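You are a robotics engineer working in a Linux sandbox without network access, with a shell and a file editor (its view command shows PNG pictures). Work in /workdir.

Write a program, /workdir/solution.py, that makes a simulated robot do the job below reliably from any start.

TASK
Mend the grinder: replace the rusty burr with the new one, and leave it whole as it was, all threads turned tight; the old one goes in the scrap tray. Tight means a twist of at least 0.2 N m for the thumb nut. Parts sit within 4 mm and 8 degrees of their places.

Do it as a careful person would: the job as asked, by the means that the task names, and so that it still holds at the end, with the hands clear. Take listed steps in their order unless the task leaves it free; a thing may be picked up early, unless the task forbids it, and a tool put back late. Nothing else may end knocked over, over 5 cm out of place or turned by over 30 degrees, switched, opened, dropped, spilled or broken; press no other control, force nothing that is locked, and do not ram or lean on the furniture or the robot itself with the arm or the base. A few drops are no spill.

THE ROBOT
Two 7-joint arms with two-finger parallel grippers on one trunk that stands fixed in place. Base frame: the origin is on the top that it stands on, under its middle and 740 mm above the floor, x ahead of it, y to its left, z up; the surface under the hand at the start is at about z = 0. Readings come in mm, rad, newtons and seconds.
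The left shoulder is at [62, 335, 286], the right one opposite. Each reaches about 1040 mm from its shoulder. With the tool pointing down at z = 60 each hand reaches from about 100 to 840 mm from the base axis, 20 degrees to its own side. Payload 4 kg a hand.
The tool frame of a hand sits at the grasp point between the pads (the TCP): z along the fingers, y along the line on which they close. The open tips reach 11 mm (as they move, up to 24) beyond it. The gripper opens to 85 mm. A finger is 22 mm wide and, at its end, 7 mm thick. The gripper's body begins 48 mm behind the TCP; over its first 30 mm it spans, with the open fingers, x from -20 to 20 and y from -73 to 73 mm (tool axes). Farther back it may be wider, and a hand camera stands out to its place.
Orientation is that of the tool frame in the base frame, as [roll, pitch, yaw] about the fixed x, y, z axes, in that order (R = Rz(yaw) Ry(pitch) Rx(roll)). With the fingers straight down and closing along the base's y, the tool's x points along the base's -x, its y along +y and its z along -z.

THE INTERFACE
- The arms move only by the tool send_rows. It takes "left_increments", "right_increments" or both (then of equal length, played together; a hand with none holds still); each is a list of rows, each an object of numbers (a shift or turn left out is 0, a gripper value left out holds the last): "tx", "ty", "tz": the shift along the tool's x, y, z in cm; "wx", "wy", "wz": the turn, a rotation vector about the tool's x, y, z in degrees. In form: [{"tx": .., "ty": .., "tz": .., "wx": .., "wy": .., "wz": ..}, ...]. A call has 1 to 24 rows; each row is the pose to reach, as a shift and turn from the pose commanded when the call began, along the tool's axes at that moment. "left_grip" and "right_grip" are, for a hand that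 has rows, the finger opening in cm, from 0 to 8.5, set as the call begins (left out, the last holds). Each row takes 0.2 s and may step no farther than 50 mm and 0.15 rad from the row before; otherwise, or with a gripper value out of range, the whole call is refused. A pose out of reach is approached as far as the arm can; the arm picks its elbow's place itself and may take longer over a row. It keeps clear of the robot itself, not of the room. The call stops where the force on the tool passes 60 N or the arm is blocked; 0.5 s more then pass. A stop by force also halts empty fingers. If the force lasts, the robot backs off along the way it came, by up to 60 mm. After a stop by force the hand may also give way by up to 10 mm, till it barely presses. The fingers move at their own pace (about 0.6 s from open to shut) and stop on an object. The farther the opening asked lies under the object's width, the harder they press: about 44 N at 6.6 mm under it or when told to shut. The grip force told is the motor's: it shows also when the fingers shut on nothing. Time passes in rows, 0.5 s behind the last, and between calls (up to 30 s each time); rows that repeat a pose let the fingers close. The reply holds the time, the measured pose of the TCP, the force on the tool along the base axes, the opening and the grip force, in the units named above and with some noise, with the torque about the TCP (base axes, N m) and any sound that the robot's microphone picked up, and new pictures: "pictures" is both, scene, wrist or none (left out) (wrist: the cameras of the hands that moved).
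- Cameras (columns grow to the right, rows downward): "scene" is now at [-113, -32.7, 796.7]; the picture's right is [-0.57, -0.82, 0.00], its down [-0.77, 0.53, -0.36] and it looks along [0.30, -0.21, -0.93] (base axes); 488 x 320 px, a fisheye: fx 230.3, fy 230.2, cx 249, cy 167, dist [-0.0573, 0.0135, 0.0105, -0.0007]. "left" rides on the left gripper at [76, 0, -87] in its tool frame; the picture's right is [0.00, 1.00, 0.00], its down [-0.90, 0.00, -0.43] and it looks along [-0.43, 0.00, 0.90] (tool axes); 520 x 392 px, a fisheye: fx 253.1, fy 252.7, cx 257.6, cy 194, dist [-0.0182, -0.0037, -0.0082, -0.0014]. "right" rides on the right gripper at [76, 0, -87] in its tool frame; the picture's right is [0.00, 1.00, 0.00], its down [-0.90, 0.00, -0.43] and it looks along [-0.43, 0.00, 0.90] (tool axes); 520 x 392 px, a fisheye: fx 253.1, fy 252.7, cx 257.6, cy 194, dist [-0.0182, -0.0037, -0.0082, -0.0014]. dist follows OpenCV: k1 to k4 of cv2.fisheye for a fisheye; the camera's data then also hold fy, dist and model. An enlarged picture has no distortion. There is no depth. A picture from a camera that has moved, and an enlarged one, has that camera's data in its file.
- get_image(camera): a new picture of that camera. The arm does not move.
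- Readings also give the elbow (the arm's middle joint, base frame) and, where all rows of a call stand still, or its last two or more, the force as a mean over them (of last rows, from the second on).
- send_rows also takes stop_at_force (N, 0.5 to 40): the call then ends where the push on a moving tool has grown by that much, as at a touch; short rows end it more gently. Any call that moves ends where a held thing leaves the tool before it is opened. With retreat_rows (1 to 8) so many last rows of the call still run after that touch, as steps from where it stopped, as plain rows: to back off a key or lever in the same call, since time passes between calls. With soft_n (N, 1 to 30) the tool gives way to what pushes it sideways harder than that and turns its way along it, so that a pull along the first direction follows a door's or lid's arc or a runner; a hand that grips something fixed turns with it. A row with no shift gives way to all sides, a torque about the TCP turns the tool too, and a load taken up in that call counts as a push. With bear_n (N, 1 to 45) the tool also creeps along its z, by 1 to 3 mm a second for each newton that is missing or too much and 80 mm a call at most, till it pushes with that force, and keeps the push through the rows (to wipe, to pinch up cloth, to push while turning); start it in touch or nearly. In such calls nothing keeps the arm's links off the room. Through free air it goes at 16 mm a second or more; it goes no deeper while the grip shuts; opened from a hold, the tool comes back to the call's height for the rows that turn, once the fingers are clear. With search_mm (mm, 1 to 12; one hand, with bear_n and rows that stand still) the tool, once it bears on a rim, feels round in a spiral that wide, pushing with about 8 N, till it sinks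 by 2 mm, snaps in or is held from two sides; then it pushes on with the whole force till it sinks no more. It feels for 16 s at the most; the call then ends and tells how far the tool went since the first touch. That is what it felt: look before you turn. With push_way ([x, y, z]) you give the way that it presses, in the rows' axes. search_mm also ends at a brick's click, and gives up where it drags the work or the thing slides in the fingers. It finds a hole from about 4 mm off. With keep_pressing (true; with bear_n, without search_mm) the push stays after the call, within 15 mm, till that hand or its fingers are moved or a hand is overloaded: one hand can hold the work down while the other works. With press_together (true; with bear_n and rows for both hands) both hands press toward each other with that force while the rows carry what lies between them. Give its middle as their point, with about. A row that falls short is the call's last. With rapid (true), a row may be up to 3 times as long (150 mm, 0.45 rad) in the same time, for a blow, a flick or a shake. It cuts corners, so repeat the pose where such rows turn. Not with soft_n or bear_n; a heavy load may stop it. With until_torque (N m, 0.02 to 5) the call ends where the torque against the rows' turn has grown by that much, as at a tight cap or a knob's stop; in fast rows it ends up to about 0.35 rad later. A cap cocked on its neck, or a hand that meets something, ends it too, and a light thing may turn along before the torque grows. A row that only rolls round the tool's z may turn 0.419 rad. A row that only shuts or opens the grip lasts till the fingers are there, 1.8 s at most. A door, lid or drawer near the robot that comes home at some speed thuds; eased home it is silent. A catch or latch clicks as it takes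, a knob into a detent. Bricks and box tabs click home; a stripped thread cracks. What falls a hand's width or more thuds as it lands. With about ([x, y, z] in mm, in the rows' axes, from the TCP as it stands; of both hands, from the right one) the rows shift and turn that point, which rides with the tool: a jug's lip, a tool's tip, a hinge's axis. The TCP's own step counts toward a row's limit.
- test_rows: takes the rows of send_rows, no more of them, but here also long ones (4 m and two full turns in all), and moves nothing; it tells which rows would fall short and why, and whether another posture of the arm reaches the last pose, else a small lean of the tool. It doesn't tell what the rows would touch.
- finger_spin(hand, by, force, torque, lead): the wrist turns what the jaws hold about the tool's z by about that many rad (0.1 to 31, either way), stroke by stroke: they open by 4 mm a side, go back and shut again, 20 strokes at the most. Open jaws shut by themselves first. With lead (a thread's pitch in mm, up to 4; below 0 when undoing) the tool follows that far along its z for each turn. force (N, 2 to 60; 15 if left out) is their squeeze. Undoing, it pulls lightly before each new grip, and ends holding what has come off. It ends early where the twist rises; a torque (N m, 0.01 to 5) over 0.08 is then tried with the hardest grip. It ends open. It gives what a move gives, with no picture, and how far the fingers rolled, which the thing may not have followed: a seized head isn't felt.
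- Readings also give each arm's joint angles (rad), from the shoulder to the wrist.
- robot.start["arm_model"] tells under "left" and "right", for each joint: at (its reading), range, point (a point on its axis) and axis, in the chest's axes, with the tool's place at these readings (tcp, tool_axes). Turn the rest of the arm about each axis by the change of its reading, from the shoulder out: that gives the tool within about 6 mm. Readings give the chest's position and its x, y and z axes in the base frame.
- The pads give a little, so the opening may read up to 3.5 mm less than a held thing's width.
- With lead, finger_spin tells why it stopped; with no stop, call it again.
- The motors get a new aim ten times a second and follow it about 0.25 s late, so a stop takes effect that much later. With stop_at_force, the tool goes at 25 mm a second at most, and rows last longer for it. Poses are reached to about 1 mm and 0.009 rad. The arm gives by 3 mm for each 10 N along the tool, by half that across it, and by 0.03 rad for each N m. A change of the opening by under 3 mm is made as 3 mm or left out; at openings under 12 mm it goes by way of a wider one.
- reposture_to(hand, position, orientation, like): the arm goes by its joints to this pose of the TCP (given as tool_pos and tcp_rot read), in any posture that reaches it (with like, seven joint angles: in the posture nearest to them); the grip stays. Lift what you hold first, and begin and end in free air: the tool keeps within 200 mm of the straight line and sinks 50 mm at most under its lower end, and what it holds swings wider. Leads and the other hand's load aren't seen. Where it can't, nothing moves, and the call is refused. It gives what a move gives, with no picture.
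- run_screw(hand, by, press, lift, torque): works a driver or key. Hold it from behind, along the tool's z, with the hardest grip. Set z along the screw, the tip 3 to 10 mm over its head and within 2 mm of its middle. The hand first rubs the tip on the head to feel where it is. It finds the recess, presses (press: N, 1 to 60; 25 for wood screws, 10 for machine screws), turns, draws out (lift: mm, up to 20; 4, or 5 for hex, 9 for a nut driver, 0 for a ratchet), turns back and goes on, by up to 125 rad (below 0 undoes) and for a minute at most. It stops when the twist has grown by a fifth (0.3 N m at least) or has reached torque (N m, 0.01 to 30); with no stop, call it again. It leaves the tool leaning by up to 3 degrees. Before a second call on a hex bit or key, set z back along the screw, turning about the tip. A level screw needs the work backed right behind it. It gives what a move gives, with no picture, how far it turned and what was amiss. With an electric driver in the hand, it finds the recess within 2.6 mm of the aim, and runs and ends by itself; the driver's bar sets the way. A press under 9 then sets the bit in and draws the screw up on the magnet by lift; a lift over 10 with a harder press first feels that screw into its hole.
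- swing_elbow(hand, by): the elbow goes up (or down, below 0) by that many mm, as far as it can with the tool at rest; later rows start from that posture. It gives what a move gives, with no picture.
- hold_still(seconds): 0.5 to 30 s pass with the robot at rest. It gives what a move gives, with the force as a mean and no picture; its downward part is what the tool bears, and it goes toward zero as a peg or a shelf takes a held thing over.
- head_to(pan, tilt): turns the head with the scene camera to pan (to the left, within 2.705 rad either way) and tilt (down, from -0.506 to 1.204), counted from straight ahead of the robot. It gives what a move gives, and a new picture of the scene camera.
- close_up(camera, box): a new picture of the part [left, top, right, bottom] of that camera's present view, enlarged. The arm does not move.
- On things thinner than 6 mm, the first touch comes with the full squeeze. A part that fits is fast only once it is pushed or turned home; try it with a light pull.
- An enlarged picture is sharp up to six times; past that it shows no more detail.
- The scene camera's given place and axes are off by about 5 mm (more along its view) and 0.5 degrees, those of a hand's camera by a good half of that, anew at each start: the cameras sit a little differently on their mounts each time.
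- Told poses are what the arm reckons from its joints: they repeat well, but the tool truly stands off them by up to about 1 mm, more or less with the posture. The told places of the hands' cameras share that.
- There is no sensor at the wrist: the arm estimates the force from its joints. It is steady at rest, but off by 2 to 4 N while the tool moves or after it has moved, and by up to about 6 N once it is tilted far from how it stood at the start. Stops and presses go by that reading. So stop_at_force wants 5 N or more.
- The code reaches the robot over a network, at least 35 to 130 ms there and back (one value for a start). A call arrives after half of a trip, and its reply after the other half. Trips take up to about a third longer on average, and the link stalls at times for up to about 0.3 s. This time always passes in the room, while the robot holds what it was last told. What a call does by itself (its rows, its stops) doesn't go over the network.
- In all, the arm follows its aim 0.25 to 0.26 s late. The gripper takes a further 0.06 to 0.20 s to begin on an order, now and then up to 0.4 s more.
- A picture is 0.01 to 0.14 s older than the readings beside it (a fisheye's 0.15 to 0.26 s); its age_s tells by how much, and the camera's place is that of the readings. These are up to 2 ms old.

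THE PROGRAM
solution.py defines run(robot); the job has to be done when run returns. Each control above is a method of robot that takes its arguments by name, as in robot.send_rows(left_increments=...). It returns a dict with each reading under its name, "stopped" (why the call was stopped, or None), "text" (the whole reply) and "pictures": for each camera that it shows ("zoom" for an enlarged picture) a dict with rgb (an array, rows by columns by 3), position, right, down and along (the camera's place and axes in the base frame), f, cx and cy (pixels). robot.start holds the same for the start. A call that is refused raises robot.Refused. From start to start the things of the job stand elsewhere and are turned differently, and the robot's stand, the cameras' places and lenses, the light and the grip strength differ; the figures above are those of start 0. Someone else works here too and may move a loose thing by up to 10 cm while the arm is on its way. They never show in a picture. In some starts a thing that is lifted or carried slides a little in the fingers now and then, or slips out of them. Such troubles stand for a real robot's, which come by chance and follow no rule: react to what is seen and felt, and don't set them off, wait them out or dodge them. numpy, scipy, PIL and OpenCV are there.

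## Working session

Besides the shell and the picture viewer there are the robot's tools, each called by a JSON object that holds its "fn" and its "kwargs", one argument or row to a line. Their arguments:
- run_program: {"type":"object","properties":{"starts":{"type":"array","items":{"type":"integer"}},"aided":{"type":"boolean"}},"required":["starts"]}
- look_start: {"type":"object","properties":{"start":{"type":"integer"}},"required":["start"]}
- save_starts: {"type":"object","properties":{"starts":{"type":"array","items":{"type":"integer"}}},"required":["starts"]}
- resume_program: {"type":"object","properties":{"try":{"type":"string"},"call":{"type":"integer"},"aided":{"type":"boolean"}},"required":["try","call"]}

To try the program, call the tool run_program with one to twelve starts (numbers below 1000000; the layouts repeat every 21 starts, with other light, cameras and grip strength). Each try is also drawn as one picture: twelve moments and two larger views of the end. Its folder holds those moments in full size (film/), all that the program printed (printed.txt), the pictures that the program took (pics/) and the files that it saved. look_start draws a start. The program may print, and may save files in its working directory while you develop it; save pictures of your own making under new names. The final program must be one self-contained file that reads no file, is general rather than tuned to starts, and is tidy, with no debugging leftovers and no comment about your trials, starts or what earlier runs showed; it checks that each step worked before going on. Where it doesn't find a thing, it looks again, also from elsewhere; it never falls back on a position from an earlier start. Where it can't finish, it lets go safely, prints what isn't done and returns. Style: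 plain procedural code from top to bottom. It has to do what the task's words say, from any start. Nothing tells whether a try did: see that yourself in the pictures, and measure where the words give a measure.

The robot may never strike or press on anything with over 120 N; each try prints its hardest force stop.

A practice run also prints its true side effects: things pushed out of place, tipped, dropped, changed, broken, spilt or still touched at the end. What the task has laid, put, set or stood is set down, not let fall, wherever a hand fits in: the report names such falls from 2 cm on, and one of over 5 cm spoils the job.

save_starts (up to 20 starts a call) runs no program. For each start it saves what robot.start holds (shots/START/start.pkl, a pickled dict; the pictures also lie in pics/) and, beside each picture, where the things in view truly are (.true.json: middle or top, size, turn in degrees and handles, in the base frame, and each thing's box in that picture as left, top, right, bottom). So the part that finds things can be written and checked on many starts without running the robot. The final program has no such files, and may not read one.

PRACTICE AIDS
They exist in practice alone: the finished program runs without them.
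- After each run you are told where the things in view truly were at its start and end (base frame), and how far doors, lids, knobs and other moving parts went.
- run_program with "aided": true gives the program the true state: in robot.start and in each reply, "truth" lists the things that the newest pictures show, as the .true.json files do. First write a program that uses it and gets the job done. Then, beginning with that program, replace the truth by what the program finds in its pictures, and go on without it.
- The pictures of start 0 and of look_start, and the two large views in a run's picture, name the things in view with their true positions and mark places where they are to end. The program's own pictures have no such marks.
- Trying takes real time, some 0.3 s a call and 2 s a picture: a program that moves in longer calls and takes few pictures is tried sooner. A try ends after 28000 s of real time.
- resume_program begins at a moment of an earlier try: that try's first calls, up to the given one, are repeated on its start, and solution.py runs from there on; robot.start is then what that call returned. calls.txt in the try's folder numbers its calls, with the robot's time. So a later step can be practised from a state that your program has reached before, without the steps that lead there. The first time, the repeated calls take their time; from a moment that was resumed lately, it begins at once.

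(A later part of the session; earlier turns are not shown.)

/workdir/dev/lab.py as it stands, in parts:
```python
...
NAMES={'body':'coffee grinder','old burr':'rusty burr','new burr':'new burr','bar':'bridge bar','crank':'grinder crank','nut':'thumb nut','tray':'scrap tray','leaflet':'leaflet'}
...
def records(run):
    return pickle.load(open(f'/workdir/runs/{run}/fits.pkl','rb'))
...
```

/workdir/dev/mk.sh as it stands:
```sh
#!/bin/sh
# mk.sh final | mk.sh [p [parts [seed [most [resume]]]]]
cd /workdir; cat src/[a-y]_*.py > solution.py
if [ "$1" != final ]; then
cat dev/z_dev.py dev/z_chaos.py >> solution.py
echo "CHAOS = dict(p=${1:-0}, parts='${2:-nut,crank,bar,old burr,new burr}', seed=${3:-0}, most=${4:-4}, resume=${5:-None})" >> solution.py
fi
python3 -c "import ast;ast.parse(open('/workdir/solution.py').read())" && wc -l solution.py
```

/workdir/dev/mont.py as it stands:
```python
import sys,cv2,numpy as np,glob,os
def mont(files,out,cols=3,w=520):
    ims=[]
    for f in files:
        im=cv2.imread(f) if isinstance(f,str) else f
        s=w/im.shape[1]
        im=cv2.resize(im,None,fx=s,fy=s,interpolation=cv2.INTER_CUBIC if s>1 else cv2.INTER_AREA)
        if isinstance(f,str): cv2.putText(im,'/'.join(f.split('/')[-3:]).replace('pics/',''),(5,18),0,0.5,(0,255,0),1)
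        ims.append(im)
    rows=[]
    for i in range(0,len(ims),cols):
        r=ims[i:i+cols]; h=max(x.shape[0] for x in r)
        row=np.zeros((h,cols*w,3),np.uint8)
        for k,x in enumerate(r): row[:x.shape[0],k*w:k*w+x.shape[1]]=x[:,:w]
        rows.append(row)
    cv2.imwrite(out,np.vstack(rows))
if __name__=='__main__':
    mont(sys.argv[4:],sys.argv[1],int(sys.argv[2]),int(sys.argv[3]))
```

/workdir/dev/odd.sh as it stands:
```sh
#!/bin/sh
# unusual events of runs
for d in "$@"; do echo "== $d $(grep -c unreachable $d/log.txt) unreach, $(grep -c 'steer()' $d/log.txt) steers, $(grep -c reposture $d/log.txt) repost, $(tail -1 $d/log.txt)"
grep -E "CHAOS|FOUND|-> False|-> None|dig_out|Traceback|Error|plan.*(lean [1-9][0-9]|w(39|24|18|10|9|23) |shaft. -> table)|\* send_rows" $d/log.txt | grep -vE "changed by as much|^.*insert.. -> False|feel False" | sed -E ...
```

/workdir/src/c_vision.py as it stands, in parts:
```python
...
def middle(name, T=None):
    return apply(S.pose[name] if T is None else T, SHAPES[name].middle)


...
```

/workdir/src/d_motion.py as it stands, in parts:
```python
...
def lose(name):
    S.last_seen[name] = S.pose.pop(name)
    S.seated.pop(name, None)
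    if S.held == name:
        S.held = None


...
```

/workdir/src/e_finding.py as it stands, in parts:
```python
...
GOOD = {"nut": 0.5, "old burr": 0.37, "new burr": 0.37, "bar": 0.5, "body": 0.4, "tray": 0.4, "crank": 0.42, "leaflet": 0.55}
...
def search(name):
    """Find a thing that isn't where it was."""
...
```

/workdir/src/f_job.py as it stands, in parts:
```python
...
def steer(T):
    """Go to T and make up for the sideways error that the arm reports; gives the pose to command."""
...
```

View /tmp/a.png

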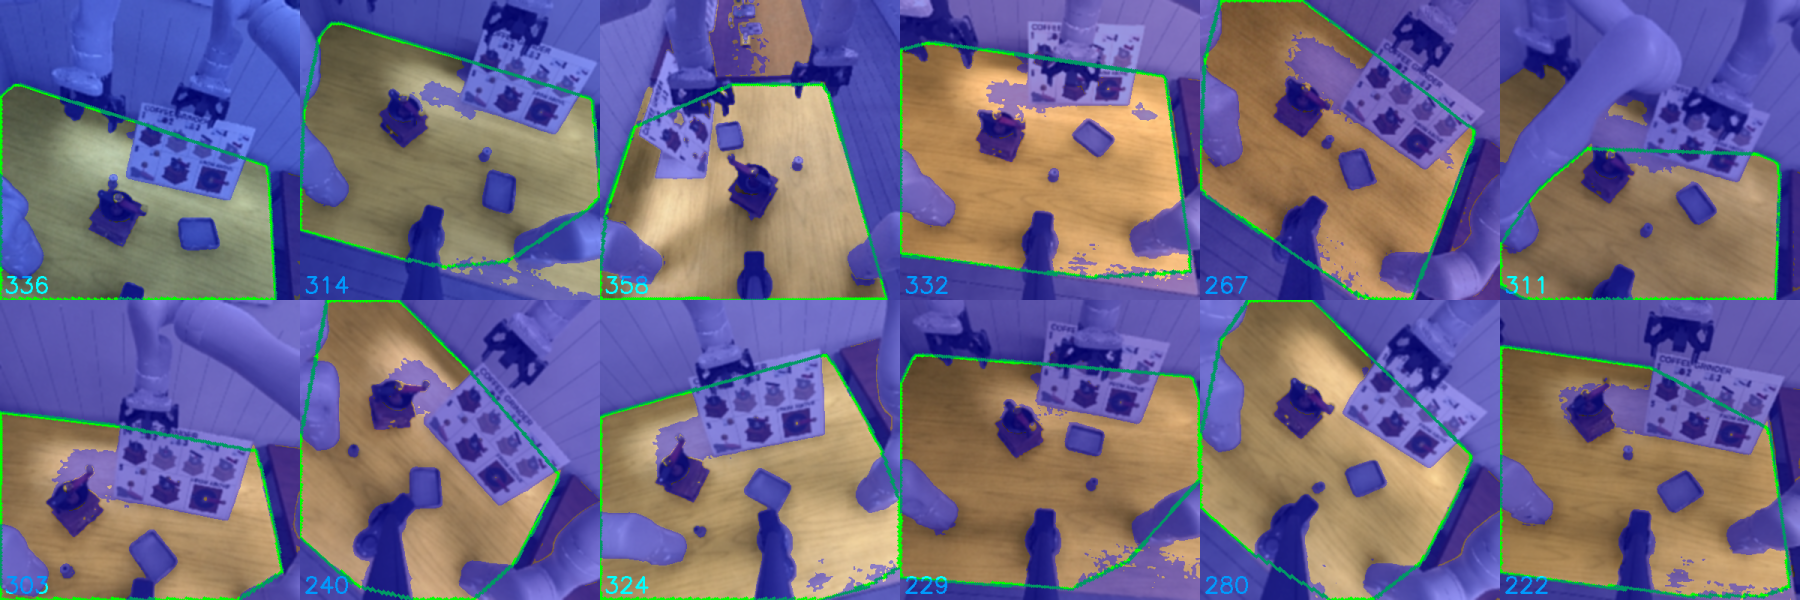

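```bash
cd /workdir && dev/mk.sh && bash -c 'N=10 dev/odd.sh runs/038_start{85,87,88,89,90,91,92,93,94,95,106}'
```

```text
1637 solution.py
== runs/038_start85 0 unreach, 6 steers, 0 repost,  602.6 #359  cpu 51
== runs/038_start87 0 unreach, 4 steers, 1 repost,  586.2 #341  cpu 49
== runs/038_start88 0 unreach, 5 steers, 2 repost,  641.4 #390  cpu 60
#274 pick(nut,25) -> False w=38.4 N=0.1
#291 FOUND nut rel [6, -157, 12] h-51 t0.0 [true d[1.4, 0.5, -0.5] h160 t0]
#291 pick(nut,25) -> False w=85.3 N=0.0
#293 plan(nut,shaft) -> shaft w25 lean 15 twist -3
== runs/038_start89 0 unreach, 4 steers, 1 repost,  618.7 #366  cpu 52
#192 FOUND old burr rel [40, -401, 28] h-72 t0.0 [true d[-0.6, 0.9, 0] h-84 t0]
== runs/038_start90 0 unreach, 4 steers, 0 repost,  575.5 #341  cpu 48
== runs/038_start91 0 unreach, 4 steers, 1 repost,  598.3 #346  cpu 49
== runs/038_start92 0 unreach, 4 steers, 0 repost,  596.7 #343  cpu 48
== runs/038_start93 0 unreach, 4 steers, 0 repost,  607.0 #357  cpu 52
#178 plan(new burr,shaft) -> table w22 lean 30 twist 5
== runs/038_start94 0 unreach, 4 steers, 0 repost,  572.2 #343  cpu 49
== runs/038_start95 0 unreach, 4 steers, 1 repost,  678.4 #402  cpu 58
#275 pick(nut,25) -> False w=14.8 N=1.4
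#290 FOUND nut rel [38, 151, 12] h-11 t0.0 [true d[-0.4, 0.2, -0.5] h-101 t0]
#301 pick(nut,25) -> False w=38.0 N=0.1
#316 FOUND nut rel [135, 131, 12] h-6 t0.0 [true d[0.6, -0.6, -0.5] h-96 t0]
#316 pick(nut,25) -> False w=84.7 N=0.1
== runs/038_start106 0 unreach, 4 steers, 0 repost,  594.4 #343  cpu 50
```

{"fn": "run_program", "kwargs": {
  "starts": [86,336,314,358,332,267,229,259,280,268,338,222],
  "aided": true
}}

```text
start 86: the program ran to its end; ended at 576 s after 349 calls; force stops 0; side effects: none; picture: runs/047_start86/film.png
truly, at the start (base frame, mm): coffee grinder middle [201.0, 109.0, 88.0], turned -85.0 degrees; new burr middle [356.0, 65.0, 24.0], turned 107.0 degrees; bridge bar middle [204.0, 109.0, 148.0], turned -85.0 degrees; grinder crank middle [208.0, 67.0, 174.0], turned -85.0 degrees; thumb nut middle [204.0, 109.0, 173.0], turned -85.0 degrees; rusty burr middle [204.0, 109.0, 118.0], turned -85.0 degrees; scrap top [352.0, -128.0, 4.0], turned -176.0 degrees; leaflet middle [623.0, 19.0, 133.0], turned -80.0 degrees; scrap tray middle [352.0, -128.0, 13.0], turned -176.0 degrees
truly, at the end (base frame, mm): coffee grinder middle [201.0, 109.0, 88.0], turned -85.0 degrees; new burr middle [204.0, 109.0, 118.0], turned 82.0 degrees; bridge bar middle [204.0, 109.0, 148.0], turned -85.0 degrees; grinder crank middle [207.0, 68.0, 173.0], turned -86.0 degrees; thumb nut middle [204.0, 109.0, 173.0], turned 136.0 degrees; rusty burr middle [355.0, -128.0, 28.0], turned -79.0 degrees; scrap top [352.0, -128.0, 4.0], turned -176.0 degrees
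Done: the new burr is in, the nut is tight and the rusty burr is in the tray.

start 336: the program ran to its end; ended at 632 s after 388 calls; force stops 0; side effects: none; picture: runs/047_start336/film.png
truly, at the start (base frame, mm): coffee grinder middle [257.0, 125.0, 88.0], turned -97.0 degrees; new burr middle [398.0, 189.0, 24.0], turned 90.0 degrees; bridge bar middle [260.0, 124.0, 148.0], turned -97.0 degrees; grinder crank middle [255.0, 83.0, 174.0], turned -97.0 degrees; thumb nut middle [260.0, 124.0, 173.0], turned -97.0 degrees; rusty burr middle [260.0, 124.0, 118.0], turned -97.0 degrees; scrap top [319.0, -162.0, 4.0], turned -68.0 degrees; leaflet middle [572.0, -44.0, 133.0], turned -82.0 degrees; scrap tray middle [319.0, -162.0, 13.0], turned -68.0 degrees
truly, at the end (base frame, mm): coffee grinder middle [256.0, 125.0, 88.0], turned -98.0 degrees; new burr middle [260.0, 125.0, 118.0], turned 56.0 degrees; bridge bar middle [259.0, 125.0, 148.0], turned -98.0 degrees; grinder crank middle [253.0, 83.0, 173.0], turned -99.0 degrees; thumb nut middle [260.0, 125.0, 173.0], turned 153.0 degrees; rusty burr middle [320.0, -162.0, 28.0], turned -111.0 degrees; scrap top [319.0, -162.0, 4.0], turned -68.0 degrees; scrap tray middle [319.0, -162.0, 13.0], turned -68.0 degrees
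Done: the new burr is in, the nut is tight and the rusty burr is in the tray.

start 314: the program ran to its end; ended at 635 s after 412 calls; force stops 0; side effects: none; picture: runs/047_start314/film.png
truly, at the start (base frame, mm): coffee grinder middle [359.0, 196.0, 88.0], turned -119.0 degrees; new burr middle [336.0, -127.0, 24.0], turned 54.0 degrees; bridge bar middle [362.0, 194.0, 148.0], turned -119.0 degrees; grinder crank middle [342.0, 158.0, 174.0], turned -119.0 degrees; thumb nut middle [362.0, 194.0, 173.0], turned -119.0 degrees; rusty burr middle [362.0, 194.0, 118.0], turned -119.0 degrees; scrap top [215.0, -204.0, 4.0], turned 1.0 degrees; leaflet middle [647.0, -198.0, 133.0], turned -93.0 degrees
truly, at the end (base frame, mm): coffee grinder middle [359.0, 196.0, 88.0], turned -119.0 degrees; new burr middle [362.0, 194.0, 118.0], turned 68.0 degrees; bridge bar middle [363.0, 194.0, 148.0], turned -119.0 degrees; grinder crank middle [342.0, 158.0, 173.0], turned -119.0 degrees; thumb nut middle [362.0, 194.0, 173.0], turned 132.0 degrees; rusty burr middle [214.0, -205.0, 28.0], turned 173.0 degrees; scrap top [215.0, -204.0, 4.0], turned 1.0 degrees
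Done: the new burr is in, the nut is tight and the rusty burr is in the tray.

start 358: the program ran to its end; ended at 594 s after 391 calls; force stops 0; side effects: none; picture: runs/047_start358/film.png
truly, at the start (base frame, mm): coffee grinder middle [293.0, -6.0, 88.0], turned 57.0 degrees; new burr middle [404.0, -174.0, 24.0], turned 126.0 degrees; bridge bar middle [290.0, -4.0, 148.0], turned 57.0 degrees; grinder crank middle [313.0, 31.0, 174.0], turned 57.0 degrees; thumb nut middle [290.0, -4.0, 173.0], turned 57.0 degrees; rusty burr middle [290.0, -4.0, 118.0], turned 57.0 degrees; scrap top [552.0, 92.0, 4.0], turned 11.0 degrees; leaflet middle [575.0, 270.0, 133.0], turned -1.0 degrees; scrap tray middle [552.0, 92.0, 13.0], turned 11.0 degrees
truly, at the end (base frame, mm): coffee grinder middle [294.0, -6.0, 88.0], turned 57.0 degrees; new burr middle [291.0, -5.0, 118.0], turned 118.0 degrees; bridge bar middle [291.0, -5.0, 148.0], turned 57.0 degrees; grinder crank middle [314.0, 30.0, 173.0], turned 56.0 degrees; thumb nut middle [291.0, -5.0, 173.0], turned -88.0 degrees; rusty burr middle [552.0, 91.0, 28.0], turned 86.0 degrees; scrap top [552.0, 92.0, 4.0], turned 11.0 degrees; leaflet middle [575.0, 270.0, 133.0], turned -1.0 degrees
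Done: the new burr is in, the nut is tight and the rusty burr is in the tray.

start 332: the program ran to its end; ended at 606 s after 376 calls; force stops 0; side effects: none; picture: runs/047_start332/film.png
truly, at the start (base frame, mm): coffee grinder middle [333.0, 186.0, 88.0], turned -102.0 degrees; new burr middle [227.0, -19.0, 24.0], turned -6.0 degrees; bridge bar middle [337.0, 185.0, 148.0], turned -102.0 degrees; grinder crank middle [328.0, 144.0, 174.0], turned -102.0 degrees; thumb nut middle [337.0, 185.0, 173.0], turned -102.0 degrees; rusty burr middle [337.0, 185.0, 118.0], turned -102.0 degrees; scrap top [405.0, -152.0, 4.0], turned 55.0 degrees; scrap tray middle [405.0, -152.0, 13.0], turned 55.0 degrees; leaflet middle [663.0, -73.0, 133.0], turned -80.0 degrees
truly, at the end (base frame, mm): coffee grinder middle [333.0, 186.0, 88.0], turned -102.0 degrees; new burr middle [337.0, 185.0, 118.0], turned 42.0 degrees; bridge bar middle [336.0, 185.0, 148.0], turned -101.0 degrees; grinder crank middle [328.0, 144.0, 173.0], turned -102.0 degrees; thumb nut middle [336.0, 186.0, 173.0], turned 85.0 degrees; rusty burr middle [405.0, -153.0, 28.0], turned -134.0 degrees; scrap top [405.0, -152.0, 4.0], turned 55.0 degrees
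Done: the new burr is in, the nut is tight and the rusty burr is in the tray.

start 267: the program ran to its end; ended at 554 s after 343 calls; force stops 0; side effects: none; picture: runs/047_start267/film.png
truly, at the start (base frame, mm): coffee grinder middle [308.0, 233.0, 88.0], turned -90.0 degrees; new burr middle [285.0, 89.0, 24.0], turned 80.0 degrees; bridge bar middle [312.0, 233.0, 148.0], turned -90.0 degrees; grinder crank middle [311.0, 191.0, 174.0], turned -90.0 degrees; thumb nut middle [312.0, 233.0, 173.0], turned -90.0 degrees; rusty burr middle [312.0, 233.0, 118.0], turned -90.0 degrees; scrap top [267.0, -51.0, 4.0], turned -128.0 degrees; leaflet middle [547.0, -73.0, 133.0], turned -89.0 degrees; scrap tray middle [267.0, -51.0, 13.0], turned -128.0 degrees
truly, at the end (base frame, mm): coffee grinder middle [308.0, 233.0, 88.0], turned -90.0 degrees; new burr middle [312.0, 233.0, 118.0], turned 108.0 degrees; bridge bar middle [312.0, 233.0, 148.0], turned -90.0 degrees; grinder crank middle [312.0, 191.0, 173.0], turned -90.0 degrees; thumb nut middle [312.0, 233.0, 173.0], turned 162.0 degrees; rusty burr middle [267.0, -52.0, 28.0], turned -140.0 degrees; scrap top [267.0, -51.0, 4.0], turned -128.0 degrees
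Done: the new burr is in, the nut is tight and the rusty burr is in the tray.

start 229: the program ran to its end; ended at 572 s after 353 calls; force stops 0; side effects: none; picture: runs/047_start229/film.png
truly, at the start (base frame, mm): coffee grinder middle [363.0, 117.0, 88.0], turned -138.0 degrees; new burr middle [194.0, -154.0, 24.0], turned 94.0 degrees; bridge bar middle [365.0, 114.0, 148.0], turned -138.0 degrees; grinder crank middle [334.0, 86.0, 174.0], turned -138.0 degrees; thumb nut middle [365.0, 114.0, 173.0], turned -138.0 degrees; rusty burr middle [365.0, 114.0, 118.0], turned -138.0 degrees; scrap top [370.0, -128.0, 4.0], turned 78.0 degrees; scrap tray middle [370.0, -128.0, 13.0], turned 78.0 degrees; leaflet middle [605.0, -158.0, 133.0], turned -99.0 degrees
truly, at the end (base frame, mm): coffee grinder middle [363.0, 117.0, 88.0], turned -138.0 degrees; new burr middle [365.0, 115.0, 118.0], turned 139.0 degrees; bridge bar middle [365.0, 114.0, 148.0], turned -138.0 degrees; grinder crank middle [334.0, 87.0, 173.0], turned -138.0 degrees; thumb nut middle [365.0, 114.0, 173.0], turned 114.0 degrees; rusty burr middle [370.0, -129.0, 28.0], turned -168.0 degrees; scrap top [370.0, -128.0, 4.0], turned 78.0 degrees
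Done: the new burr is in, the nut is tight and the rusty burr is in the tray.

start 259: the program ran to its end; ended at 621 s after 354 calls; force stops 0; side effects: none; picture: runs/047_start259/film.png
truly, at the start (base frame, mm): coffee grinder middle [287.0, 228.0, 88.0], turned -89.0 degrees; new burr middle [140.0, 5.0, 24.0], turned -40.0 degrees; bridge bar middle [291.0, 228.0, 148.0], turned -89.0 degrees; grinder crank middle [292.0, 186.0, 174.0], turned -89.0 degrees; thumb nut middle [291.0, 228.0, 173.0], turned -89.0 degrees; rusty burr middle [291.0, 228.0, 118.0], turned -89.0 degrees; scrap top [286.0, -97.0, 4.0], turned -27.0 degrees; leaflet middle [573.0, -54.0, 133.0], turned -76.0 degrees; scrap tray middle [286.0, -97.0, 13.0], turned -27.0 degrees
truly, at the end (base frame, mm): coffee grinder middle [287.0, 228.0, 88.0], turned -89.0 degrees; new burr middle [290.0, 228.0, 118.0], turned 11.0 degrees; bridge bar middle [290.0, 227.0, 148.0], turned -88.0 degrees; grinder crank middle [290.0, 186.0, 173.0], turned -90.0 degrees; thumb nut middle [290.0, 228.0, 173.0], turned -175.0 degrees; rusty burr middle [286.0, -96.0, 28.0], turned -139.0 degrees; scrap top [286.0, -97.0, 4.0], turned -27.0 degrees
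Done: the new burr is in, the nut is tight and the rusty burr is in the tray.

start 280: the program ran to its end; ended at 588 s after 347 calls; force stops 0; side effects: none; picture: runs/047_start280/film.png
truly, at the start (base frame, mm): coffee grinder middle [287.0, 228.0, 88.0], turned -89.0 degrees; new burr middle [140.0, 5.0, 24.0], turned -40.0 degrees; bridge bar middle [291.0, 228.0, 148.0], turned -89.0 degrees; grinder crank middle [292.0, 186.0, 174.0], turned -89.0 degrees; thumb nut middle [291.0, 228.0, 173.0], turned -89.0 degrees; rusty burr middle [291.0, 228.0, 118.0], turned -89.0 degrees; scrap top [286.0, -97.0, 4.0], turned -27.0 degrees; leaflet middle [573.0, -54.0, 133.0], turned -76.0 degrees; scrap tray middle [286.0, -97.0, 13.0], turned -27.0 degrees
truly, at the end (base frame, mm): coffee grinder middle [287.0, 228.0, 88.0], turned -89.0 degrees; new burr middle [290.0, 228.0, 118.0], turned 14.0 degrees; bridge bar middle [291.0, 228.0, 148.0], turned -89.0 degrees; grinder crank middle [291.0, 186.0, 173.0], turned -89.0 degrees; thumb nut middle [291.0, 228.0, 173.0], turned 165.0 degrees; rusty burr middle [286.0, -96.0, 28.0], turned -130.0 degrees; scrap top [286.0, -97.0, 4.0], turned -27.0 degrees
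Done: the new burr is in, the nut is tight and the rusty burr is in the tray.

start 268: the program ran to its end; ended at 681 s after 444 calls; force stops 0; side effects: none; picture: runs/047_start268/film.png
truly, at the start (base frame, mm): coffee grinder middle [240.0, -56.0, 88.0], turned -154.0 degrees; new burr middle [367.0, 112.0, 24.0], turned -140.0 degrees; bridge bar middle [241.0, -59.0, 148.0], turned -154.0 degrees; grinder crank middle [203.0, -77.0, 174.0], turned -154.0 degrees; thumb nut middle [241.0, -59.0, 173.0], turned -154.0 degrees; rusty burr middle [241.0, -59.0, 118.0], turned -154.0 degrees; scrap top [209.0, -249.0, 4.0], turned -98.0 degrees; leaflet middle [504.0, -237.0, 133.0], turned -96.0 degrees; scrap tray middle [209.0, -249.0, 13.0], turned -98.0 degrees
truly, at the end (base frame, mm): coffee grinder middle [240.0, -56.0, 88.0], turned -154.0 degrees; new burr middle [242.0, -59.0, 118.0], turned -151.0 degrees; bridge bar middle [242.0, -59.0, 148.0], turned -154.0 degrees; grinder crank middle [204.0, -78.0, 173.0], turned -153.0 degrees; thumb nut middle [241.0, -59.0, 173.0], turned 37.0 degrees; rusty burr middle [209.0, -249.0, 28.0], turned -144.0 degrees; scrap top [209.0, -249.0, 4.0], turned -98.0 degrees; leaflet middle [504.0, -237.0, 133.0], turned -96.0 degrees; scrap tray middle [209.0, -249.0, 13.0], turned -98.0 degrees
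Done: the new burr is in, the nut is tight and the rusty burr is in the tray.

start 338: the program ran to its end; ended at 591 s after 347 calls; force stops 0; side effects: none; picture: runs/047_start338/film.png
truly, at the start (base frame, mm): coffee grinder middle [201.0, 109.0, 88.0], turned -85.0 degrees; new burr middle [356.0, 65.0, 24.0], turned 107.0 degrees; bridge bar middle [204.0, 109.0, 148.0], turned -85.0 degrees; grinder crank middle [208.0, 67.0, 174.0], turned -85.0 degrees; thumb nut middle [204.0, 109.0, 173.0], turned -85.0 degrees; rusty burr middle [204.0, 109.0, 118.0], turned -85.0 degrees; scrap top [352.0, -128.0, 4.0], turned -176.0 degrees; leaflet middle [623.0, 19.0, 133.0], turned -80.0 degrees; scrap tray middle [352.0, -128.0, 13.0], turned -176.0 degrees
truly, at the end (base frame, mm): coffee grinder middle [201.0, 109.0, 88.0], turned -85.0 degrees; new burr middle [205.0, 109.0, 118.0], turned 96.0 degrees; bridge bar middle [205.0, 109.0, 148.0], turned -85.0 degrees; grinder crank middle [208.0, 67.0, 173.0], turned -85.0 degrees; thumb nut middle [204.0, 109.0, 173.0], turned 166.0 degrees; rusty burr middle [351.0, -128.0, 28.0], turned -79.0 degrees; scrap top [352.0, -128.0, 4.0], turned -176.0 degrees
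Done: the new burr is in, the nut is tight and the rusty burr is in the tray.

start 222: the program ran to its end; ended at 595 s after 376 calls; force stops 0; side effects: none; picture: runs/047_start222/film.png
truly, at the start (base frame, mm): coffee grinder middle [414.0, 232.0, 88.0], turned -42.0 degrees; new burr middle [297.0, 75.0, 24.0], turned -148.0 degrees; bridge bar middle [416.0, 235.0, 148.0], turned -42.0 degrees; grinder crank middle [447.0, 206.0, 174.0], turned -42.0 degrees; thumb nut middle [416.0, 235.0, 173.0], turned -42.0 degrees; rusty burr middle [416.0, 235.0, 118.0], turned -42.0 degrees; scrap top [183.0, -124.0, 4.0], turned -51.0 degrees; leaflet middle [485.0, -184.0, 133.0], turned -94.0 degrees
truly, at the end (base frame, mm): coffee grinder middle [414.0, 232.0, 88.0], turned -42.0 degrees; new burr middle [416.0, 235.0, 118.0], turned -129.0 degrees; bridge bar middle [417.0, 235.0, 148.0], turned -42.0 degrees; grinder crank middle [448.0, 207.0, 173.0], turned -41.0 degrees; thumb nut middle [416.0, 235.0, 173.0], turned -149.0 degrees; rusty burr middle [184.0, -124.0, 28.0], turned -98.0 degrees; scrap top [183.0, -124.0, 4.0], turned -51.0 degrees; leaflet middle [485.0, -184.0, 133.0], turned -94.0 degrees
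Done: the new burr is in, the nut is tight and the rusty burr is in the tray.
```

```bash
cd /workdir && N=9 dev/odd.sh runs/047_* && cat > dev/margins.py <<'E'
exec(open('dev/lab.py').read())
from collections import defaultdict
M=defaultdict(list); Wr=defaultdict(list)
for d in sys.argv[1:]:
    for r in records(d.split('/')[-1]):
        t=r['truth'].get(NAMES[r['name']]); cam=r['views'][0]['camera']
        if not t or r['name']=='leaflet' or cam!='left': continue
        e=norm(middle(r['name'],r['T'])-t['centre']); tag=f"{d.split('start')[1]}#{r['views'][0]['call']}"
        (M if e<(7 if r['name'] in('body','tray') else 4) else Wr)[r['name']].append((round(float(r['q']),2),tag))
for n in M: print(n,GOOD[n],len(M[n]),'low:',' '.join(f'{q}@{t}' for q,t in sorted(M[n])[:5]),'| wrong high:',' '.join(f'{q}@{t}' for q,t in sorted(Wr[n])[-3:]))
E
python3 dev/margins.py runs/047_* runs/038_*
```

```text
== runs/047_start222 0 unreach, 4 steers, 0 repost,  595.3 #376  cpu 42
#190 * [297.5, 74.4, 183.3] w 14.4 ['r4 the held thing left the tool
#200 FOUND new burr rel [-121, -160, 24] h-7 t0.0 [true d[1.7, -0.8, -0] h-170 t0]
#269 FOUND crank rel [220, 129, 21] h-25 t0.0 [true d[0.3, 0.5, -0.5] h-25 t0]
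#269 pick(crank,22) -> False w=85.1 N=0.0
== runs/047_start229 0 unreach, 4 steers, 0 repost,  571.6 #353  cpu 37
== runs/047_start259 0 unreach, 4 steers, 1 repost,  620.7 #354  cpu 37
== runs/047_start267 0 unreach, 4 steers, 1 repost,  554.5 #343  cpu 34
== runs/047_start268 2 unreach, 11 steers, 0 repost,  680.8 #444  cpu 46
== runs/047_start280 0 unreach, 4 steers, 1 repost,  587.5 #347  cpu 36
== runs/047_start314 0 unreach, 4 steers, 0 repost,  634.7 #412  cpu 40
#189 * [382.2, 94.7, 254.8] w 14.1 ['heard: thud', 'r14 the held thing left the tool
#204 FOUND new burr rel [23, -142, 24] h29 t0.0 [true d[-0, 0.3, 0] h43 t0]
#240 pick(bar,22) -> False w=34.7 N=0.1
#255 FOUND bar rel [-71, 216, 5] h-128 t0.0 [true d[-0.5, -0.3, 0] h-128 t0]
#255 pick(bar,22) -> False w=85.1 N=0.1
#257 plan(bar,shaft) -> shaft w22 lean 15 twist 33
== runs/047_start332 1 unreach, 5 steers, 0 repost,  605.5 #376  cpu 38
#215 pick(bar,22) -> False w=34.8 N=0.0
#230 FOUND bar rel [169, 24, 5] h-89 t0.0 [true d[-0.6, -0.8, 0] h-89 t0]
#230 pick(bar,22) -> False w=84.8 N=0.0
== runs/047_start336 0 unreach, 4 steers, 0 repost,  632.2 #388  cpu 38
#217 pick(bar,22) -> False w=34.7 N=0.1
#233 FOUND bar rel [210, 92, 5] h-9 t0.0 [true d[0, -0, -0] h-8 t0]
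#233 pick(bar,22) -> False w=85.1 N=0.0
#235 plan(bar,shaft) -> shaft w22 lean 15 twist 7
== runs/047_start338 0 unreach, 4 steers, 2 repost,  590.8 #347  cpu 36
== runs/047_start358 0 unreach, 9 steers, 0 repost,  593.9 #391  cpu 41
== runs/047_start86 0 unreach, 4 steers, 2 repost,  576.1 #349  cpu 35
body 0.4 492 low: 0.48@87#324 0.5@222#359 0.51@358#374 0.51@88#353 0.53@358#203 | wrong high: 0.72@90#14 0.73@93#22 0.74@268#17
crank 0.42 215 low: 0.53@222#269 0.55@222#264 0.55@358#302 0.57@314#134 0.57@314#306 | wrong high: 0.24@222#257 0.77@229#249 0.78@314#321
new burr 0.37 126 low: 0.5@222#183 0.5@222#200 0.51@222#205 0.51@314#209 0.51@358#183 | wrong high: 0.14@314#197
tray 0.4 46 low: 0.59@222#36 0.6@88#36 0.6@89#42 0.61@229#38 0.62@229#172 | wrong high: 
nut 0.5 318 low: 0.58@336#307 0.58@88#268 0.59@88#286 0.62@358#313 0.62@87#260 | wrong high: 0.0@88#279 0.0@95#283 0.0@95#306
bar 0.5 178 low: 0.62@222#246 0.64@358#225 0.65@259#227 0.66@222#242 0.66@332#250 | wrong high: 0.13@314#245 0.22@336#229 0.47@332#220
old burr 0.37 70 low: 0.46@314#171 0.46@95#183 0.47@222#172 0.48@280#175 0.49@229#173 | wrong high: 
```

```bash
cd /workdir && for s in 268 358; do echo "=== $s"; grep -E "calibrate.. ->" runs/047_start$s/log.txt | cut -c1-170; awk '/bring\(.*shaft/{p=1} p' runs/047_start$s/log.txt | grep -E "bring|steer|held q|feel False|fit body|insert" | sed -E 's/ +/ /g; s/^ *[0-9.]+ //; s/left\[[^]]*\]//; s/e=[0-9.]+ c=[0-9.]+ //; s/F \[.*//' | cut -c1-130 | awk 'NR<=62'; done
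```

```text
=== 268
  38.1 #32     calibrate() -> {'left'} [3.43, -1.89, -0.18] [0.34, -0.12, -0.33] [241.9, -58.7, 0.0] h-154 t0.0 [true d[1.9, -2.7, 0.0] h-154 t0]
#185 bring(new burr,shaft)
#196 insert()
#200 fit body  q=0.65 [242.1, -58.5, 0.0] h-154 t0.0 [true d[2.1, -2.5, 0.0] h-154 t0]
#201 fit new burr  held q=0.60 [242.9, -57.4, 197.9] h-24 t0.8 [true d[0.2, 0.8, -0.1] h-152 t0]
#204 steer() -> err [0.46, 0.76, 0.57] bias [-0.14, -0.83] ang 0.38
#207 fit new burr  held q=0.64 [242.6, -58.3, 94.5] h-24 t1.1 [true d[0.2, 0.4, 0.5] h-151 t1]
#212 fit body  q=0.62 [242.0, -58.6, -0.0] h-154 t0.0 [true d[2.0, -2.6, -0.0] h-154 t0]
#213 insert() -> True
#213 bring(bar,shaft)
#223 insert()
#227 fit body  q=0.69 [242.1, -58.7, -0.0] h-154 t0.0 [true d[2.1, -2.7, -0.0] h-154 t0]
#228 fit bar  held q=0.73 [241.5, -58.4, 198.6] h-154 t0.2 [true d[0.5, 0.7, -0.4] h-154 t0]
#231 steer() -> err [-0.23, -0.58, -0.05] bias [0.28, -0.53] ang 0.34
#233 fit bar  held q=0.70 [242.3, -59.0, 143.3] h-154 t0.4 [true d[0.3, 0.0, 0.3] h-154 t0]
#238 fit body  q=0.73 [242.0, -58.7, -0.0] h-154 t0.0 [true d[2.0, -2.7, -0.0] h-154 t0]
#239 insert() -> True
#239 bring(crank,shaft)
#249 insert()
#253 fit body  q=0.69 [242.1, -58.6, -0.0] h-154 t0.0 [true d[2.1, -2.6, -0.0] h-154 t0]
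#254 fit crank  held q=0.76 [241.4, -59.0, 198.0] h-154 t4.0 [true d[0.2, 0.4, -0.5] h-154 t4]
#257 steer() -> err [0.13, 0.02, 0.05] bias [0.16, -0.66] ang 0.28
#258 feel False aim [244.3, -58.4, 176.0] off [0.17, 0.38, 10.66] 
#259 fit crank  held q=0.77 [241.2, -59.5, 159.7] h-154 t0.8 [true d[-0.5, -0.5, -1.3] h-154 t0]
#264 fit body  q=0.69 [241.8, -58.6, 0.0] h-154 t0.0 [true d[1.9, -2.6, 0.0] h-154 t0]
#265 fit crank  held q=0.77 [242.5, -57.7, 198.7] h-154 t0.6 [true d[-0.5, -0.2, -1.2] h-154 t1]
#268 steer() -> err [0.18, 0.32, 0.23] bias [-0.38, -0.68] ang 0.31
#269 feel False aim [244.1, -57.9, 176.6] off [-0.45, -0.1, 9.73] 
#270 fit crank  held q=0.77 [241.3, -59.0, 160.0] h-154 t0.4 [true d[-0.5, 0.5, -0.8] h-154 t0]
#275 fit body  q=0.69 [242.0, -58.8, 0.0] h-154 t0.0 [true d[2.0, -2.8, 0.0] h-154 t0]
#276 fit crank  held q=0.78 [241.7, -58.8, 196.8] h-154 t1.2 [true d[-0.8, 0.1, -1.8] h-154 t0]
#279 steer() -> err [0.47, -0.24, 0.58] bias [-1.05, -0.06] ang 0.15
#280 feel False aim [244.2, -57.2, 177.8] off [1.22, 0.52, 23.58] 
#281 fit crank  held q=0.77 [243.1, -57.8, 175.1] h-154 t1.2 [true d[-0.1, -0.2, -0.3] h-154 t1]
#286 fit body  q=0.69 [241.9, -59.0, -0.0] h-154 t0.0 [true d[1.9, -3.0, -0.0] h-154 t0]
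#287 fit crank  held q=0.76 [241.4, -58.7, 196.9] h-154 t0.3 [true d[-0.4, 0.0, -1.4] h-154 t0]
#290 steer() -> err [-0.19, 0.67, -0.25] bias [0.75, 0.06] ang 0.35
#291 feel False aim [246.2, -57.6, 177.2] off [-0.23, 0.51, 24.05] 
#292 fit crank  held q=0.78 [243.2, -58.6, 174.4] h-154 t0.4 [true d[-0.6, 0.2, -0.8] h-154 t0]
#297 fit body  q=0.70 [241.9, -58.9, -0.0] h-154 t0.0 [true d[1.9, -2.9, -0.0] h-154 t0]
#298 fit crank  held q=0.76 [241.9, -58.7, 198.3] h-154 t1.0 [true d[-0.3, -0.1, -0.9] h-154 t1]
#301 steer() -> err [0.48, 0.1, -0.07] bias [0.74, -0.22] ang 0.42
#302 feel False aim [244.5, -57.7, 176.3] off [-0.76, -0.08, 9.63] 
#303 fit crank  held q=0.75 [241.1, -59.1, 159.4] h-154 t0.2 [true d[-0.7, -0.3, -1.0] h-154 t0]
#308 fit body  q=0.69 [241.9, -58.7, 0.0] h-154 t0.0 [true d[1.9, -2.7, 0.0] h-154 t0]
#309 fit crank  held q=0.76 [241.5, -59.1, 197.9] h-154 t0.3 [true d[-0.2, -0.4, -1.4] h-154 t0]
#310 steer() -> err [-0.07, 0.06, -0.25] bias [0.0, 0.0] ang 0.29
#311 feel False aim [244.9, -56.6, 177.1] off [0.43, -0.04, 24.25] 
#312 fit crank  held q=0.76 [242.1, -58.1, 174.0] h-154 t0.4 [true d[-0.6, -0.4, -1.2] h-154 t0]
#317 fit body  q=0.70 [241.9, -58.7, -0.0] h-154 t0.0 [true d[1.9, -2.7, -0.0] h-154 t0]
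#318 fit crank  held q=0.75 [242.4, -58.2, 198.9] h-154 t1.3 [true d[-0.8, 0.3, -1.5] h-154 t1]
#321 steer() -> err [-0.13, 0.1, 0.17] bias [0.04, 0.27] ang 0.45
#322 feel False aim [244.5, -58.0, 176.4] off [-0.77, -0.17, 9.67] 
#323 fit crank  held q=0.72 [240.8, -59.5, 159.0] h-154 t3.6 [true d[-1.0, -0.4, -1.2] h-154 t4]
#327 fit crank  held q=0.77 [377.5, 192.1, 44.9] h-131 t0.2 [true d[-1.2, -0.5, -0.5] h-131 t0]
#333 insert() -> False
#343 insert()
#347 fit body  q=0.69 [242.2, -58.4, 0.0] h-154 t0.0 [true d[2.2, -2.4, 0.0] h-154 t0]
#348 fit crank  held q=0.75 [242.1, -57.7, 198.8] h-153 t0.6 [true d[0.6, 0.3, -0.6] h-153 t0]
#350 steer() -> err [0.33, -0.11, 0.8] bias [-0.3, 0.15] ang 0.31
#352 fit crank  held q=0.67 [241.9, -58.7, 152.4] h-154 t0.6 [true d[0.3, 0.0, -0.6] h-154 t0]
#357 fit body  q=0.74 [241.9, -58.5, -0.0] h-154 t0.0 [true d[1.9, -2.5, -0.0] h-154 t0]
#358 insert() -> True
=== 358
  35.4 #31     calibrate() -> {'left'} [0.64, -1.4, 1.51] [0.28, -0.14, 0.03] [290.9, -4.8, 0.0] h57 t0.0 [true d[-2.1, 1.2, 0.0] h57 t0]
#178 bring(new burr,shaft)
#188 insert()
#192 fit body  q=0.56 [291.0, -5.3, 0.0] h57 t0.0 [true d[-2.0, 0.7, 0.0] h57 t0]
#193 fit new burr  held q=0.62 [289.4, -6.1, 198.1] h-13 t0.2 [true d[0.3, -0.1, 0.1] h118 t0]
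#196 steer() -> err [0.42, 0.41, 0.01] bias [0.51, 0.54] ang 0.29
#199 fit new burr  held q=0.64 [290.3, -4.8, 94.1] h-13 t0.3 [true d[0.4, 0.2, 0.1] h118 t0]
#204 fit body  q=0.53 [290.7, -4.9, 0.0] h57 t0.0 [true d[-2.3, 1.1, 0.0] h57 t0]
#205 insert() -> True
#205 bring(bar,shaft)
#215 insert()
#219 fit body  q=0.68 [290.9, -4.8, -0.0] h57 t0.0 [true d[-2.1, 1.2, -0.0] h57 t0]
#220 fit bar  held q=0.69 [290.6, -5.7, 197.8] h57 t0.3 [true d[-0.4, 0.3, -0.2] h57 t0]
#223 steer() -> err [-0.6, -0.69, 0.63] bias [0.56, 0.82] ang 0.25
#225 fit bar  held q=0.64 [291.2, -4.9, 143.0] h57 t0.1 [true d[0.2, 0.1, -0.0] h58 t0]
#230 fit body  q=0.65 [291.0, -5.1, -0.0] h57 t0.0 [true d[-2.0, 0.9, -0.0] h57 t0]
#231 insert() -> True
#231 bring(crank,shaft)
#241 insert()
#245 fit body  q=0.63 [290.9, -4.9, -0.0] h57 t0.0 [true d[-2.1, 1.1, -0.0] h57 t0]
#246 fit crank  held q=0.61 [291.7, -4.0, 196.4] h58 t0.7 [true d[1.2, 1.3, -1.7] h58 t0]
#249 steer() -> err [-0.06, 0.15, 0.84] bias [0.3, 0.77] ang 0.20
#250 feel False aim [290.8, -4.9, 177.2] off [-0.26, -0.81, 23.44] 
#251 fit crank  held q=0.66 [291.3, -4.7, 173.4] h57 t0.5 [true d[1.2, 1.4, -1.7] h57 t0]
#256 fit body  q=0.65 [290.8, -4.8, -0.0] h57 t0.0 [true d[-2.2, 1.2, -0.0] h57 t0]
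#257 fit crank  held q=0.63 [290.4, -4.9, 198.4] h57 t0.2 [true d[1.1, 1.5, -1.2] h57 t0]
#260 steer() -> err [0.63, -0.13, -0.09] bias [0.36, 0.07] ang 0.54
#261 feel False aim [290.6, -5.6, 176.9] off [0.47, -0.01, 22.92] 
#262 fit crank  held q=0.65 [291.5, -4.9, 173.2] h58 t0.4 [true d[0.9, 0.6, -1.1] h58 t0]
#267 fit body  q=0.64 [290.9, -4.8, -0.0] h57 t0.0 [true d[-2.1, 1.2, -0.0] h57 t0]
#268 fit crank  held q=0.65 [290.6, -5.0, 198.3] h58 t0.2 [true d[1.2, 0.5, -1.3] h58 t0]
#270 steer() -> err [-0.33, -0.1, 0.64] bias [0.37, -0.07] ang 0.30
#271 feel False aim [290.9, -5.7, 176.9] off [-0.6, -0.53, 24.04] 
#272 fit crank  held q=0.63 [290.5, -5.4, 174.1] h58 t0.2 [true d[1.1, 1.0, -1.4] h58 t0]
#277 fit body  q=0.64 [290.9, -5.1, -0.0] h57 t0.0 [true d[-2.1, 0.9, -0.0] h57 t0]
#278 fit crank  held q=0.64 [291.2, -4.7, 198.1] h57 t0.1 [true d[1.0, 0.6, -1.4] h57 t1]
#280 steer() -> err [0.04, 0.26, -0.04] bias [0.04, -0.32] ang 0.26
#281 feel False aim [291.2, -6.2, 177.2] off [0.2, 0.58, 22.36] 
#282 fit crank  held q=0.69 [292.0, -4.8, 172.1] h57 t0.3 [true d[0.8, 0.4, -2.2] h57 t1]
#287 fit body  q=0.64 [290.7, -4.9, -0.0] h57 t0.0 [true d[-2.3, 1.1, -0.0] h57 t0]
#288 fit crank  held q=0.65 [291.1, -5.1, 199.1] h58 t0.5 [true d[0.6, 0.6, -1.7] h58 t1]
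#289 steer() -> err [0.06, 0.01, -0.21] bias [0.0, 0.0] ang 0.48
#290 feel False aim [289.5, -5.4, 177.3] off [-0.04, -0.19, 23.49] 
#291 fit crank  held q=0.64 [289.6, -5.5, 173.9] h58 t0.5 [true d[1.2, 0.2, -2.0] h58 t1]
#296 fit body  q=0.64 [290.7, -4.7, -0.0] h57 t0.0 [true d[-2.3, 1.3, -0.0] h57 t0]
#297 fit crank  held q=0.64 [290.9, -4.8, 198.0] h58 t0.1 [true d[0.4, 0.8, -1.6] h58 t0]
#300 steer() -> err [0.12, -0.44, -0.07] bias [-0.46, 0.37] ang 0.45
#302 fit crank  held q=0.55 [290.4, -4.9, 153.0] h57 t0.5 [true d[0.3, -0.5, -0.9] h57 t0]
#307 fit body  q=0.66 [290.7, -4.7, -0.0] h57 t0.0 [true d[-2.3, 1.3, -0.0] h57 t0]
#308 insert() -> True
#308 bring(nut,shaft)
#318 insert()
#322 fit body  q=0.57 [290.7, -5.1, -0.0] h57 t0.0 [true d[-2.3, 0.9, -0.0] h57 t0]
#323 fit nut  held q=0.79 [292.1, -4.4, 197.6] h54 t0.1 [true d[0.1, -0.4, 0.1] h-65 t0]
#324 steer() -> err [0.15, 0.28, -0.43] bias [0.0, 0.0] ang 0.35
#326 fit nut  held q=0.78 [290.7, -4.7, 168.1] h51 t0.3 [true d[0.7, -0.7, 0.6] h-68 t0]
#331 fit body  q=0.59 [290.9, -4.8, -0.0] h57 t0.0 [true d[-2.1, 1.2, -0.0] h57 t0]
#332 insert() -> True
#336 fit body  q=0.63 [290.9, -5.0, -0.0] h57 t0.0 [true d[-2.1, 1.0, -0.0] h57 t0]
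#375 fit body  q=0.51 [291.4, -4.7, -0.0] h57 t0.0 [true d[-2.6, 1.3, -0.0] h57 t0]
#380 fit body  q=0.55 [291.3, -5.2, -0.0] h57 t0.0 [true d[-2.7, 0.8, -0.0] h57 t0]
#389 fit body  q=0.58 [291.0, -5.0, -0.0] h57 t0.0 [true d[-3.0, 1.0, -0.0] h57 t0]
```

```bash
cd /workdir && cat > dev/t15.py <<'E'
import re,glob,collections,numpy as np
cnt=collections.defaultdict(list); rows=[]
for d in sorted(sum((glob.glob(f'runs/{b}_start*') for b in ('024','028','036','037','038','047')),[])):
    L=open(d+'/log.txt').read()
    for m in re.finditer(r'pick\(([a-z ]+),\d+\) -> True[^\n]*\n[^\n]*insert\(\)\n(.*?)insert\(\) -> (\w+)',L,re.S):
        name,b,ok=m.groups(); n=b.count('steer()')
        if 'lose(' in b: continue
        cnt[name].append(n if ok=='True' else 9)
        f=re.search(r'held q=.*?\[([-\d., ]+)\] h(-?\d+) t([\d.]+) \[true d\[([-\d., ]+)\]',b); h=re.search(r'in hand \[([-\d., ]+)\]',b)
        if name=='crank' and f: rows.append((int(d.split('start')[1]),n,*eval(f[4]),*eval(h[1]),float(f[3])))
for k,v in cnt.items(): print(k,sorted(collections.Counter(v).items()))
r=np.array(rows); np.set_printoptions(precision=2,suppress=True,linewidth=200)
print('n tries dx dy dz inhand tilt'); print(r[r[:,1]>1]); ok=r[r[:,8]<2]
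print('fit z err',(ok[:,4]+.5).mean(),(ok[:,4]).std(),' expected z err',(ok[:,4]+.5+ok[:,7]-25.2).mean(),(ok[:,4]+ok[:,7]).std())
E
python3 dev/t15.py
```

```text
new burr [(1, 68), (2, 1)]
bar [(1, 67), (2, 2), (9, 2)]
crank [(1, 61), (2, 5), (3, 1), (5, 1), (6, 1), (9, 1)]
nut [(1, 69)]
n tries dx dy dz inhand tilt
[[ 43.     3.     0.5    1.4   -1.     0.41  -0.13  27.11   0.6 ]
 [ 57.     2.     0.4   -0.2    0.1   -1.35   0.29  24.91   2.7 ]
 [ 58.     5.    -0.5    0.3   -0.2    0.6   -0.43  25.8    1.4 ]
 [ 60.     2.    -0.2    0.1    0.2   -0.92   0.45  25.05   0.4 ]
 [ 82.     2.    -1.2   -0.2   -0.8    0.68   0.52  26.65   1.1 ]
 [ 85.     2.     0.4    0.9   -0.6    0.32  -0.3   26.37   0.9 ]
 [268.     7.     0.2    0.4   -0.5   -0.49  -0.16  26.14   4.  ]
 [332.     2.     0.4   -0.8   -0.8   -0.6   -0.11  27.57   1.6 ]
 [358.     6.     1.2    1.3   -1.7   -0.94   0.01  27.16   0.7 ]]
fit z err 0.40625 0.5267456098535611  expected z err 0.8465625000000006 0.8559611168702408
```

```bash
cd /workdir && cat > solution.py <<'E'
def run(robot):
    print(robot.start['left_tool_pos'], robot.start['left_contact_force'])
    for _ in range(2):
        r = robot.send_rows(left_increments=[{'tz': 0.0}] * 3, bear_n=8, search_mm=2.5)
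        print(r['clock'], r['left_tool_pos'], r['left_contact_force'], r['left_gripper_width'], r['stopped'])
        print([l[:330] for l in r['text'].split('\n') if l and not l.startswith(('clock','left_','right_','chest','head'))])
E
```

```text
(no output)
```

{"fn": "resume_program", "kwargs": {
  "try": "047_start358",
  "call": 250,
  "aided": true
}}

```text
start 358: the program ran to its end; ended at 383 s after 2 calls; force stops 0; side effects: cm crank is still touched; picture: runs/048_start358/film.png
truly, at the start (base frame, mm): coffee grinder middle [293.0, -6.0, 88.0], turned 57.0 degrees; new burr middle [404.0, -174.0, 24.0], turned 126.0 degrees; bridge bar middle [290.0, -4.0, 148.0], turned 57.0 degrees; grinder crank middle [313.0, 31.0, 174.0], turned 57.0 degrees; thumb nut middle [290.0, -4.0, 173.0], turned 57.0 degrees; rusty burr middle [290.0, -4.0, 118.0], turned 57.0 degrees; scrap top [552.0, 92.0, 4.0], turned 11.0 degrees; leaflet middle [575.0, 270.0, 133.0], turned -1.0 degrees; scrap tray middle [552.0, 92.0, 13.0], turned 11.0 degrees
truly, at the end (base frame, mm): coffee grinder middle [293.0, -6.0, 88.0], turned 57.0 degrees; new burr middle [290.0, -5.0, 118.0], turned 118.0 degrees; bridge bar middle [291.0, -5.0, 148.0], turned 58.0 degrees; grinder crank middle [312.0, 32.0, 174.0], turned 58.0 degrees; thumb nut middle [170.0, -100.0, 12.0], turned -92.0 degrees; rusty burr middle [552.0, 91.0, 28.0], turned 86.0 degrees; scrap top [552.0, 92.0, 4.0], turned 11.0 degrees; scrap tray middle [552.0, 92.0, 13.0], turned 11.0 degrees; leaflet middle [575.0, 270.0, 133.0], turned -1.0 degrees
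[290.6, -5.8, 200.6] [-1.0, -0.3, 1.4]
376.5 [291.1, -4.7, 178.0] [-1.3, -0.7, 3.6] 22.0 stopped in row 3 (left hand): it sank and bears again, or is held from two sides; the commanded pose is now the measured one
["left joints allow a turn about the tool's z of: [3.142, -5.411]", 'the left tool went since the first touch: [0.1, 0.0, -8.0]', 'stopped in row 3 (left hand): it sank and bears again, or is held from two sides; the commanded pose is now the measured one']
383.4 [290.6, -3.6, 178.8] [3.2, -2.5, 0.6] 22.0 stopped in row 3 (left hand): it sank and bears again, or is held from two sides; the commanded pose is now the measured one
["left joints allow a turn about the tool's z of: [3.142, -5.411]", 'the left tool went since the first touch: [-0.5, 1.2, 0.5]', 'stopped in row 3 (left hand): it sank and bears again, or is held from two sides; the commanded pose is now the measured one']
```

{"fn": "resume_program", "kwargs": {
  "try": "047_start268",
  "call": 258,
  "aided": true
}}

```text
start 268: the program ran to its end; ended at 404 s after 2 calls; force stops 0; side effects: cm crank is still touched; picture: runs/049_start268/film.png
truly, at the start (base frame, mm): coffee grinder middle [240.0, -56.0, 88.0], turned -154.0 degrees; new burr middle [367.0, 112.0, 24.0], turned -140.0 degrees; bridge bar middle [241.0, -59.0, 148.0], turned -154.0 degrees; grinder crank middle [203.0, -77.0, 174.0], turned -154.0 degrees; thumb nut middle [241.0, -59.0, 173.0], turned -154.0 degrees; rusty burr middle [241.0, -59.0, 118.0], turned -154.0 degrees; scrap top [209.0, -249.0, 4.0], turned -98.0 degrees; leaflet middle [504.0, -237.0, 133.0], turned -96.0 degrees; scrap tray middle [209.0, -249.0, 13.0], turned -98.0 degrees
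truly, at the end (base frame, mm): coffee grinder middle [240.0, -56.0, 88.0], turned -154.0 degrees; new burr middle [242.0, -59.0, 118.0], turned -151.0 degrees; bridge bar middle [242.0, -59.0, 148.0], turned -154.0 degrees; grinder crank middle [204.0, -77.0, 174.0], turned -154.0 degrees; thumb nut middle [350.0, 19.0, 12.0], turned 179.0 degrees; rusty burr middle [209.0, -249.0, 28.0], turned -144.0 degrees; scrap top [209.0, -249.0, 4.0], turned -98.0 degrees; scrap tray middle [209.0, -249.0, 13.0], turned -98.0 degrees; leaflet middle [504.0, -237.0, 133.0], turned -96.0 degrees
[244.4, -58.1, 186.7] [-2.2, -0.4, 0.4]
395.1 [243.8, -57.7, 178.7] [-0.9, 0.5, 0.3] 22.0 stopped in row 3 (left hand): it sank and bears again, or is held from two sides; the commanded pose is now the measured one
["left joints allow a turn about the tool's z of: [5.76, -2.269]", 'the left tool went since the first touch: [-0.5, 0.2, -8.2]', 'stopped in row 3 (left hand): it sank and bears again, or is held from two sides; the commanded pose is now the measured one']
404.0 [243.7, -57.1, 178.4] [-1.1, -1.8, 0.5] 22.0 stopped in row 3 (left hand): it sank and bears again, or is held from two sides; the commanded pose is now the measured one
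["left joints allow a turn about the tool's z of: [5.76, -2.269]", 'the left tool went since the first touch: [-0.2, 0.8, 0.0]', 'stopped in row 3 (left hand): it sank and bears again, or is held from two sides; the commanded pose is now the measured one']
```

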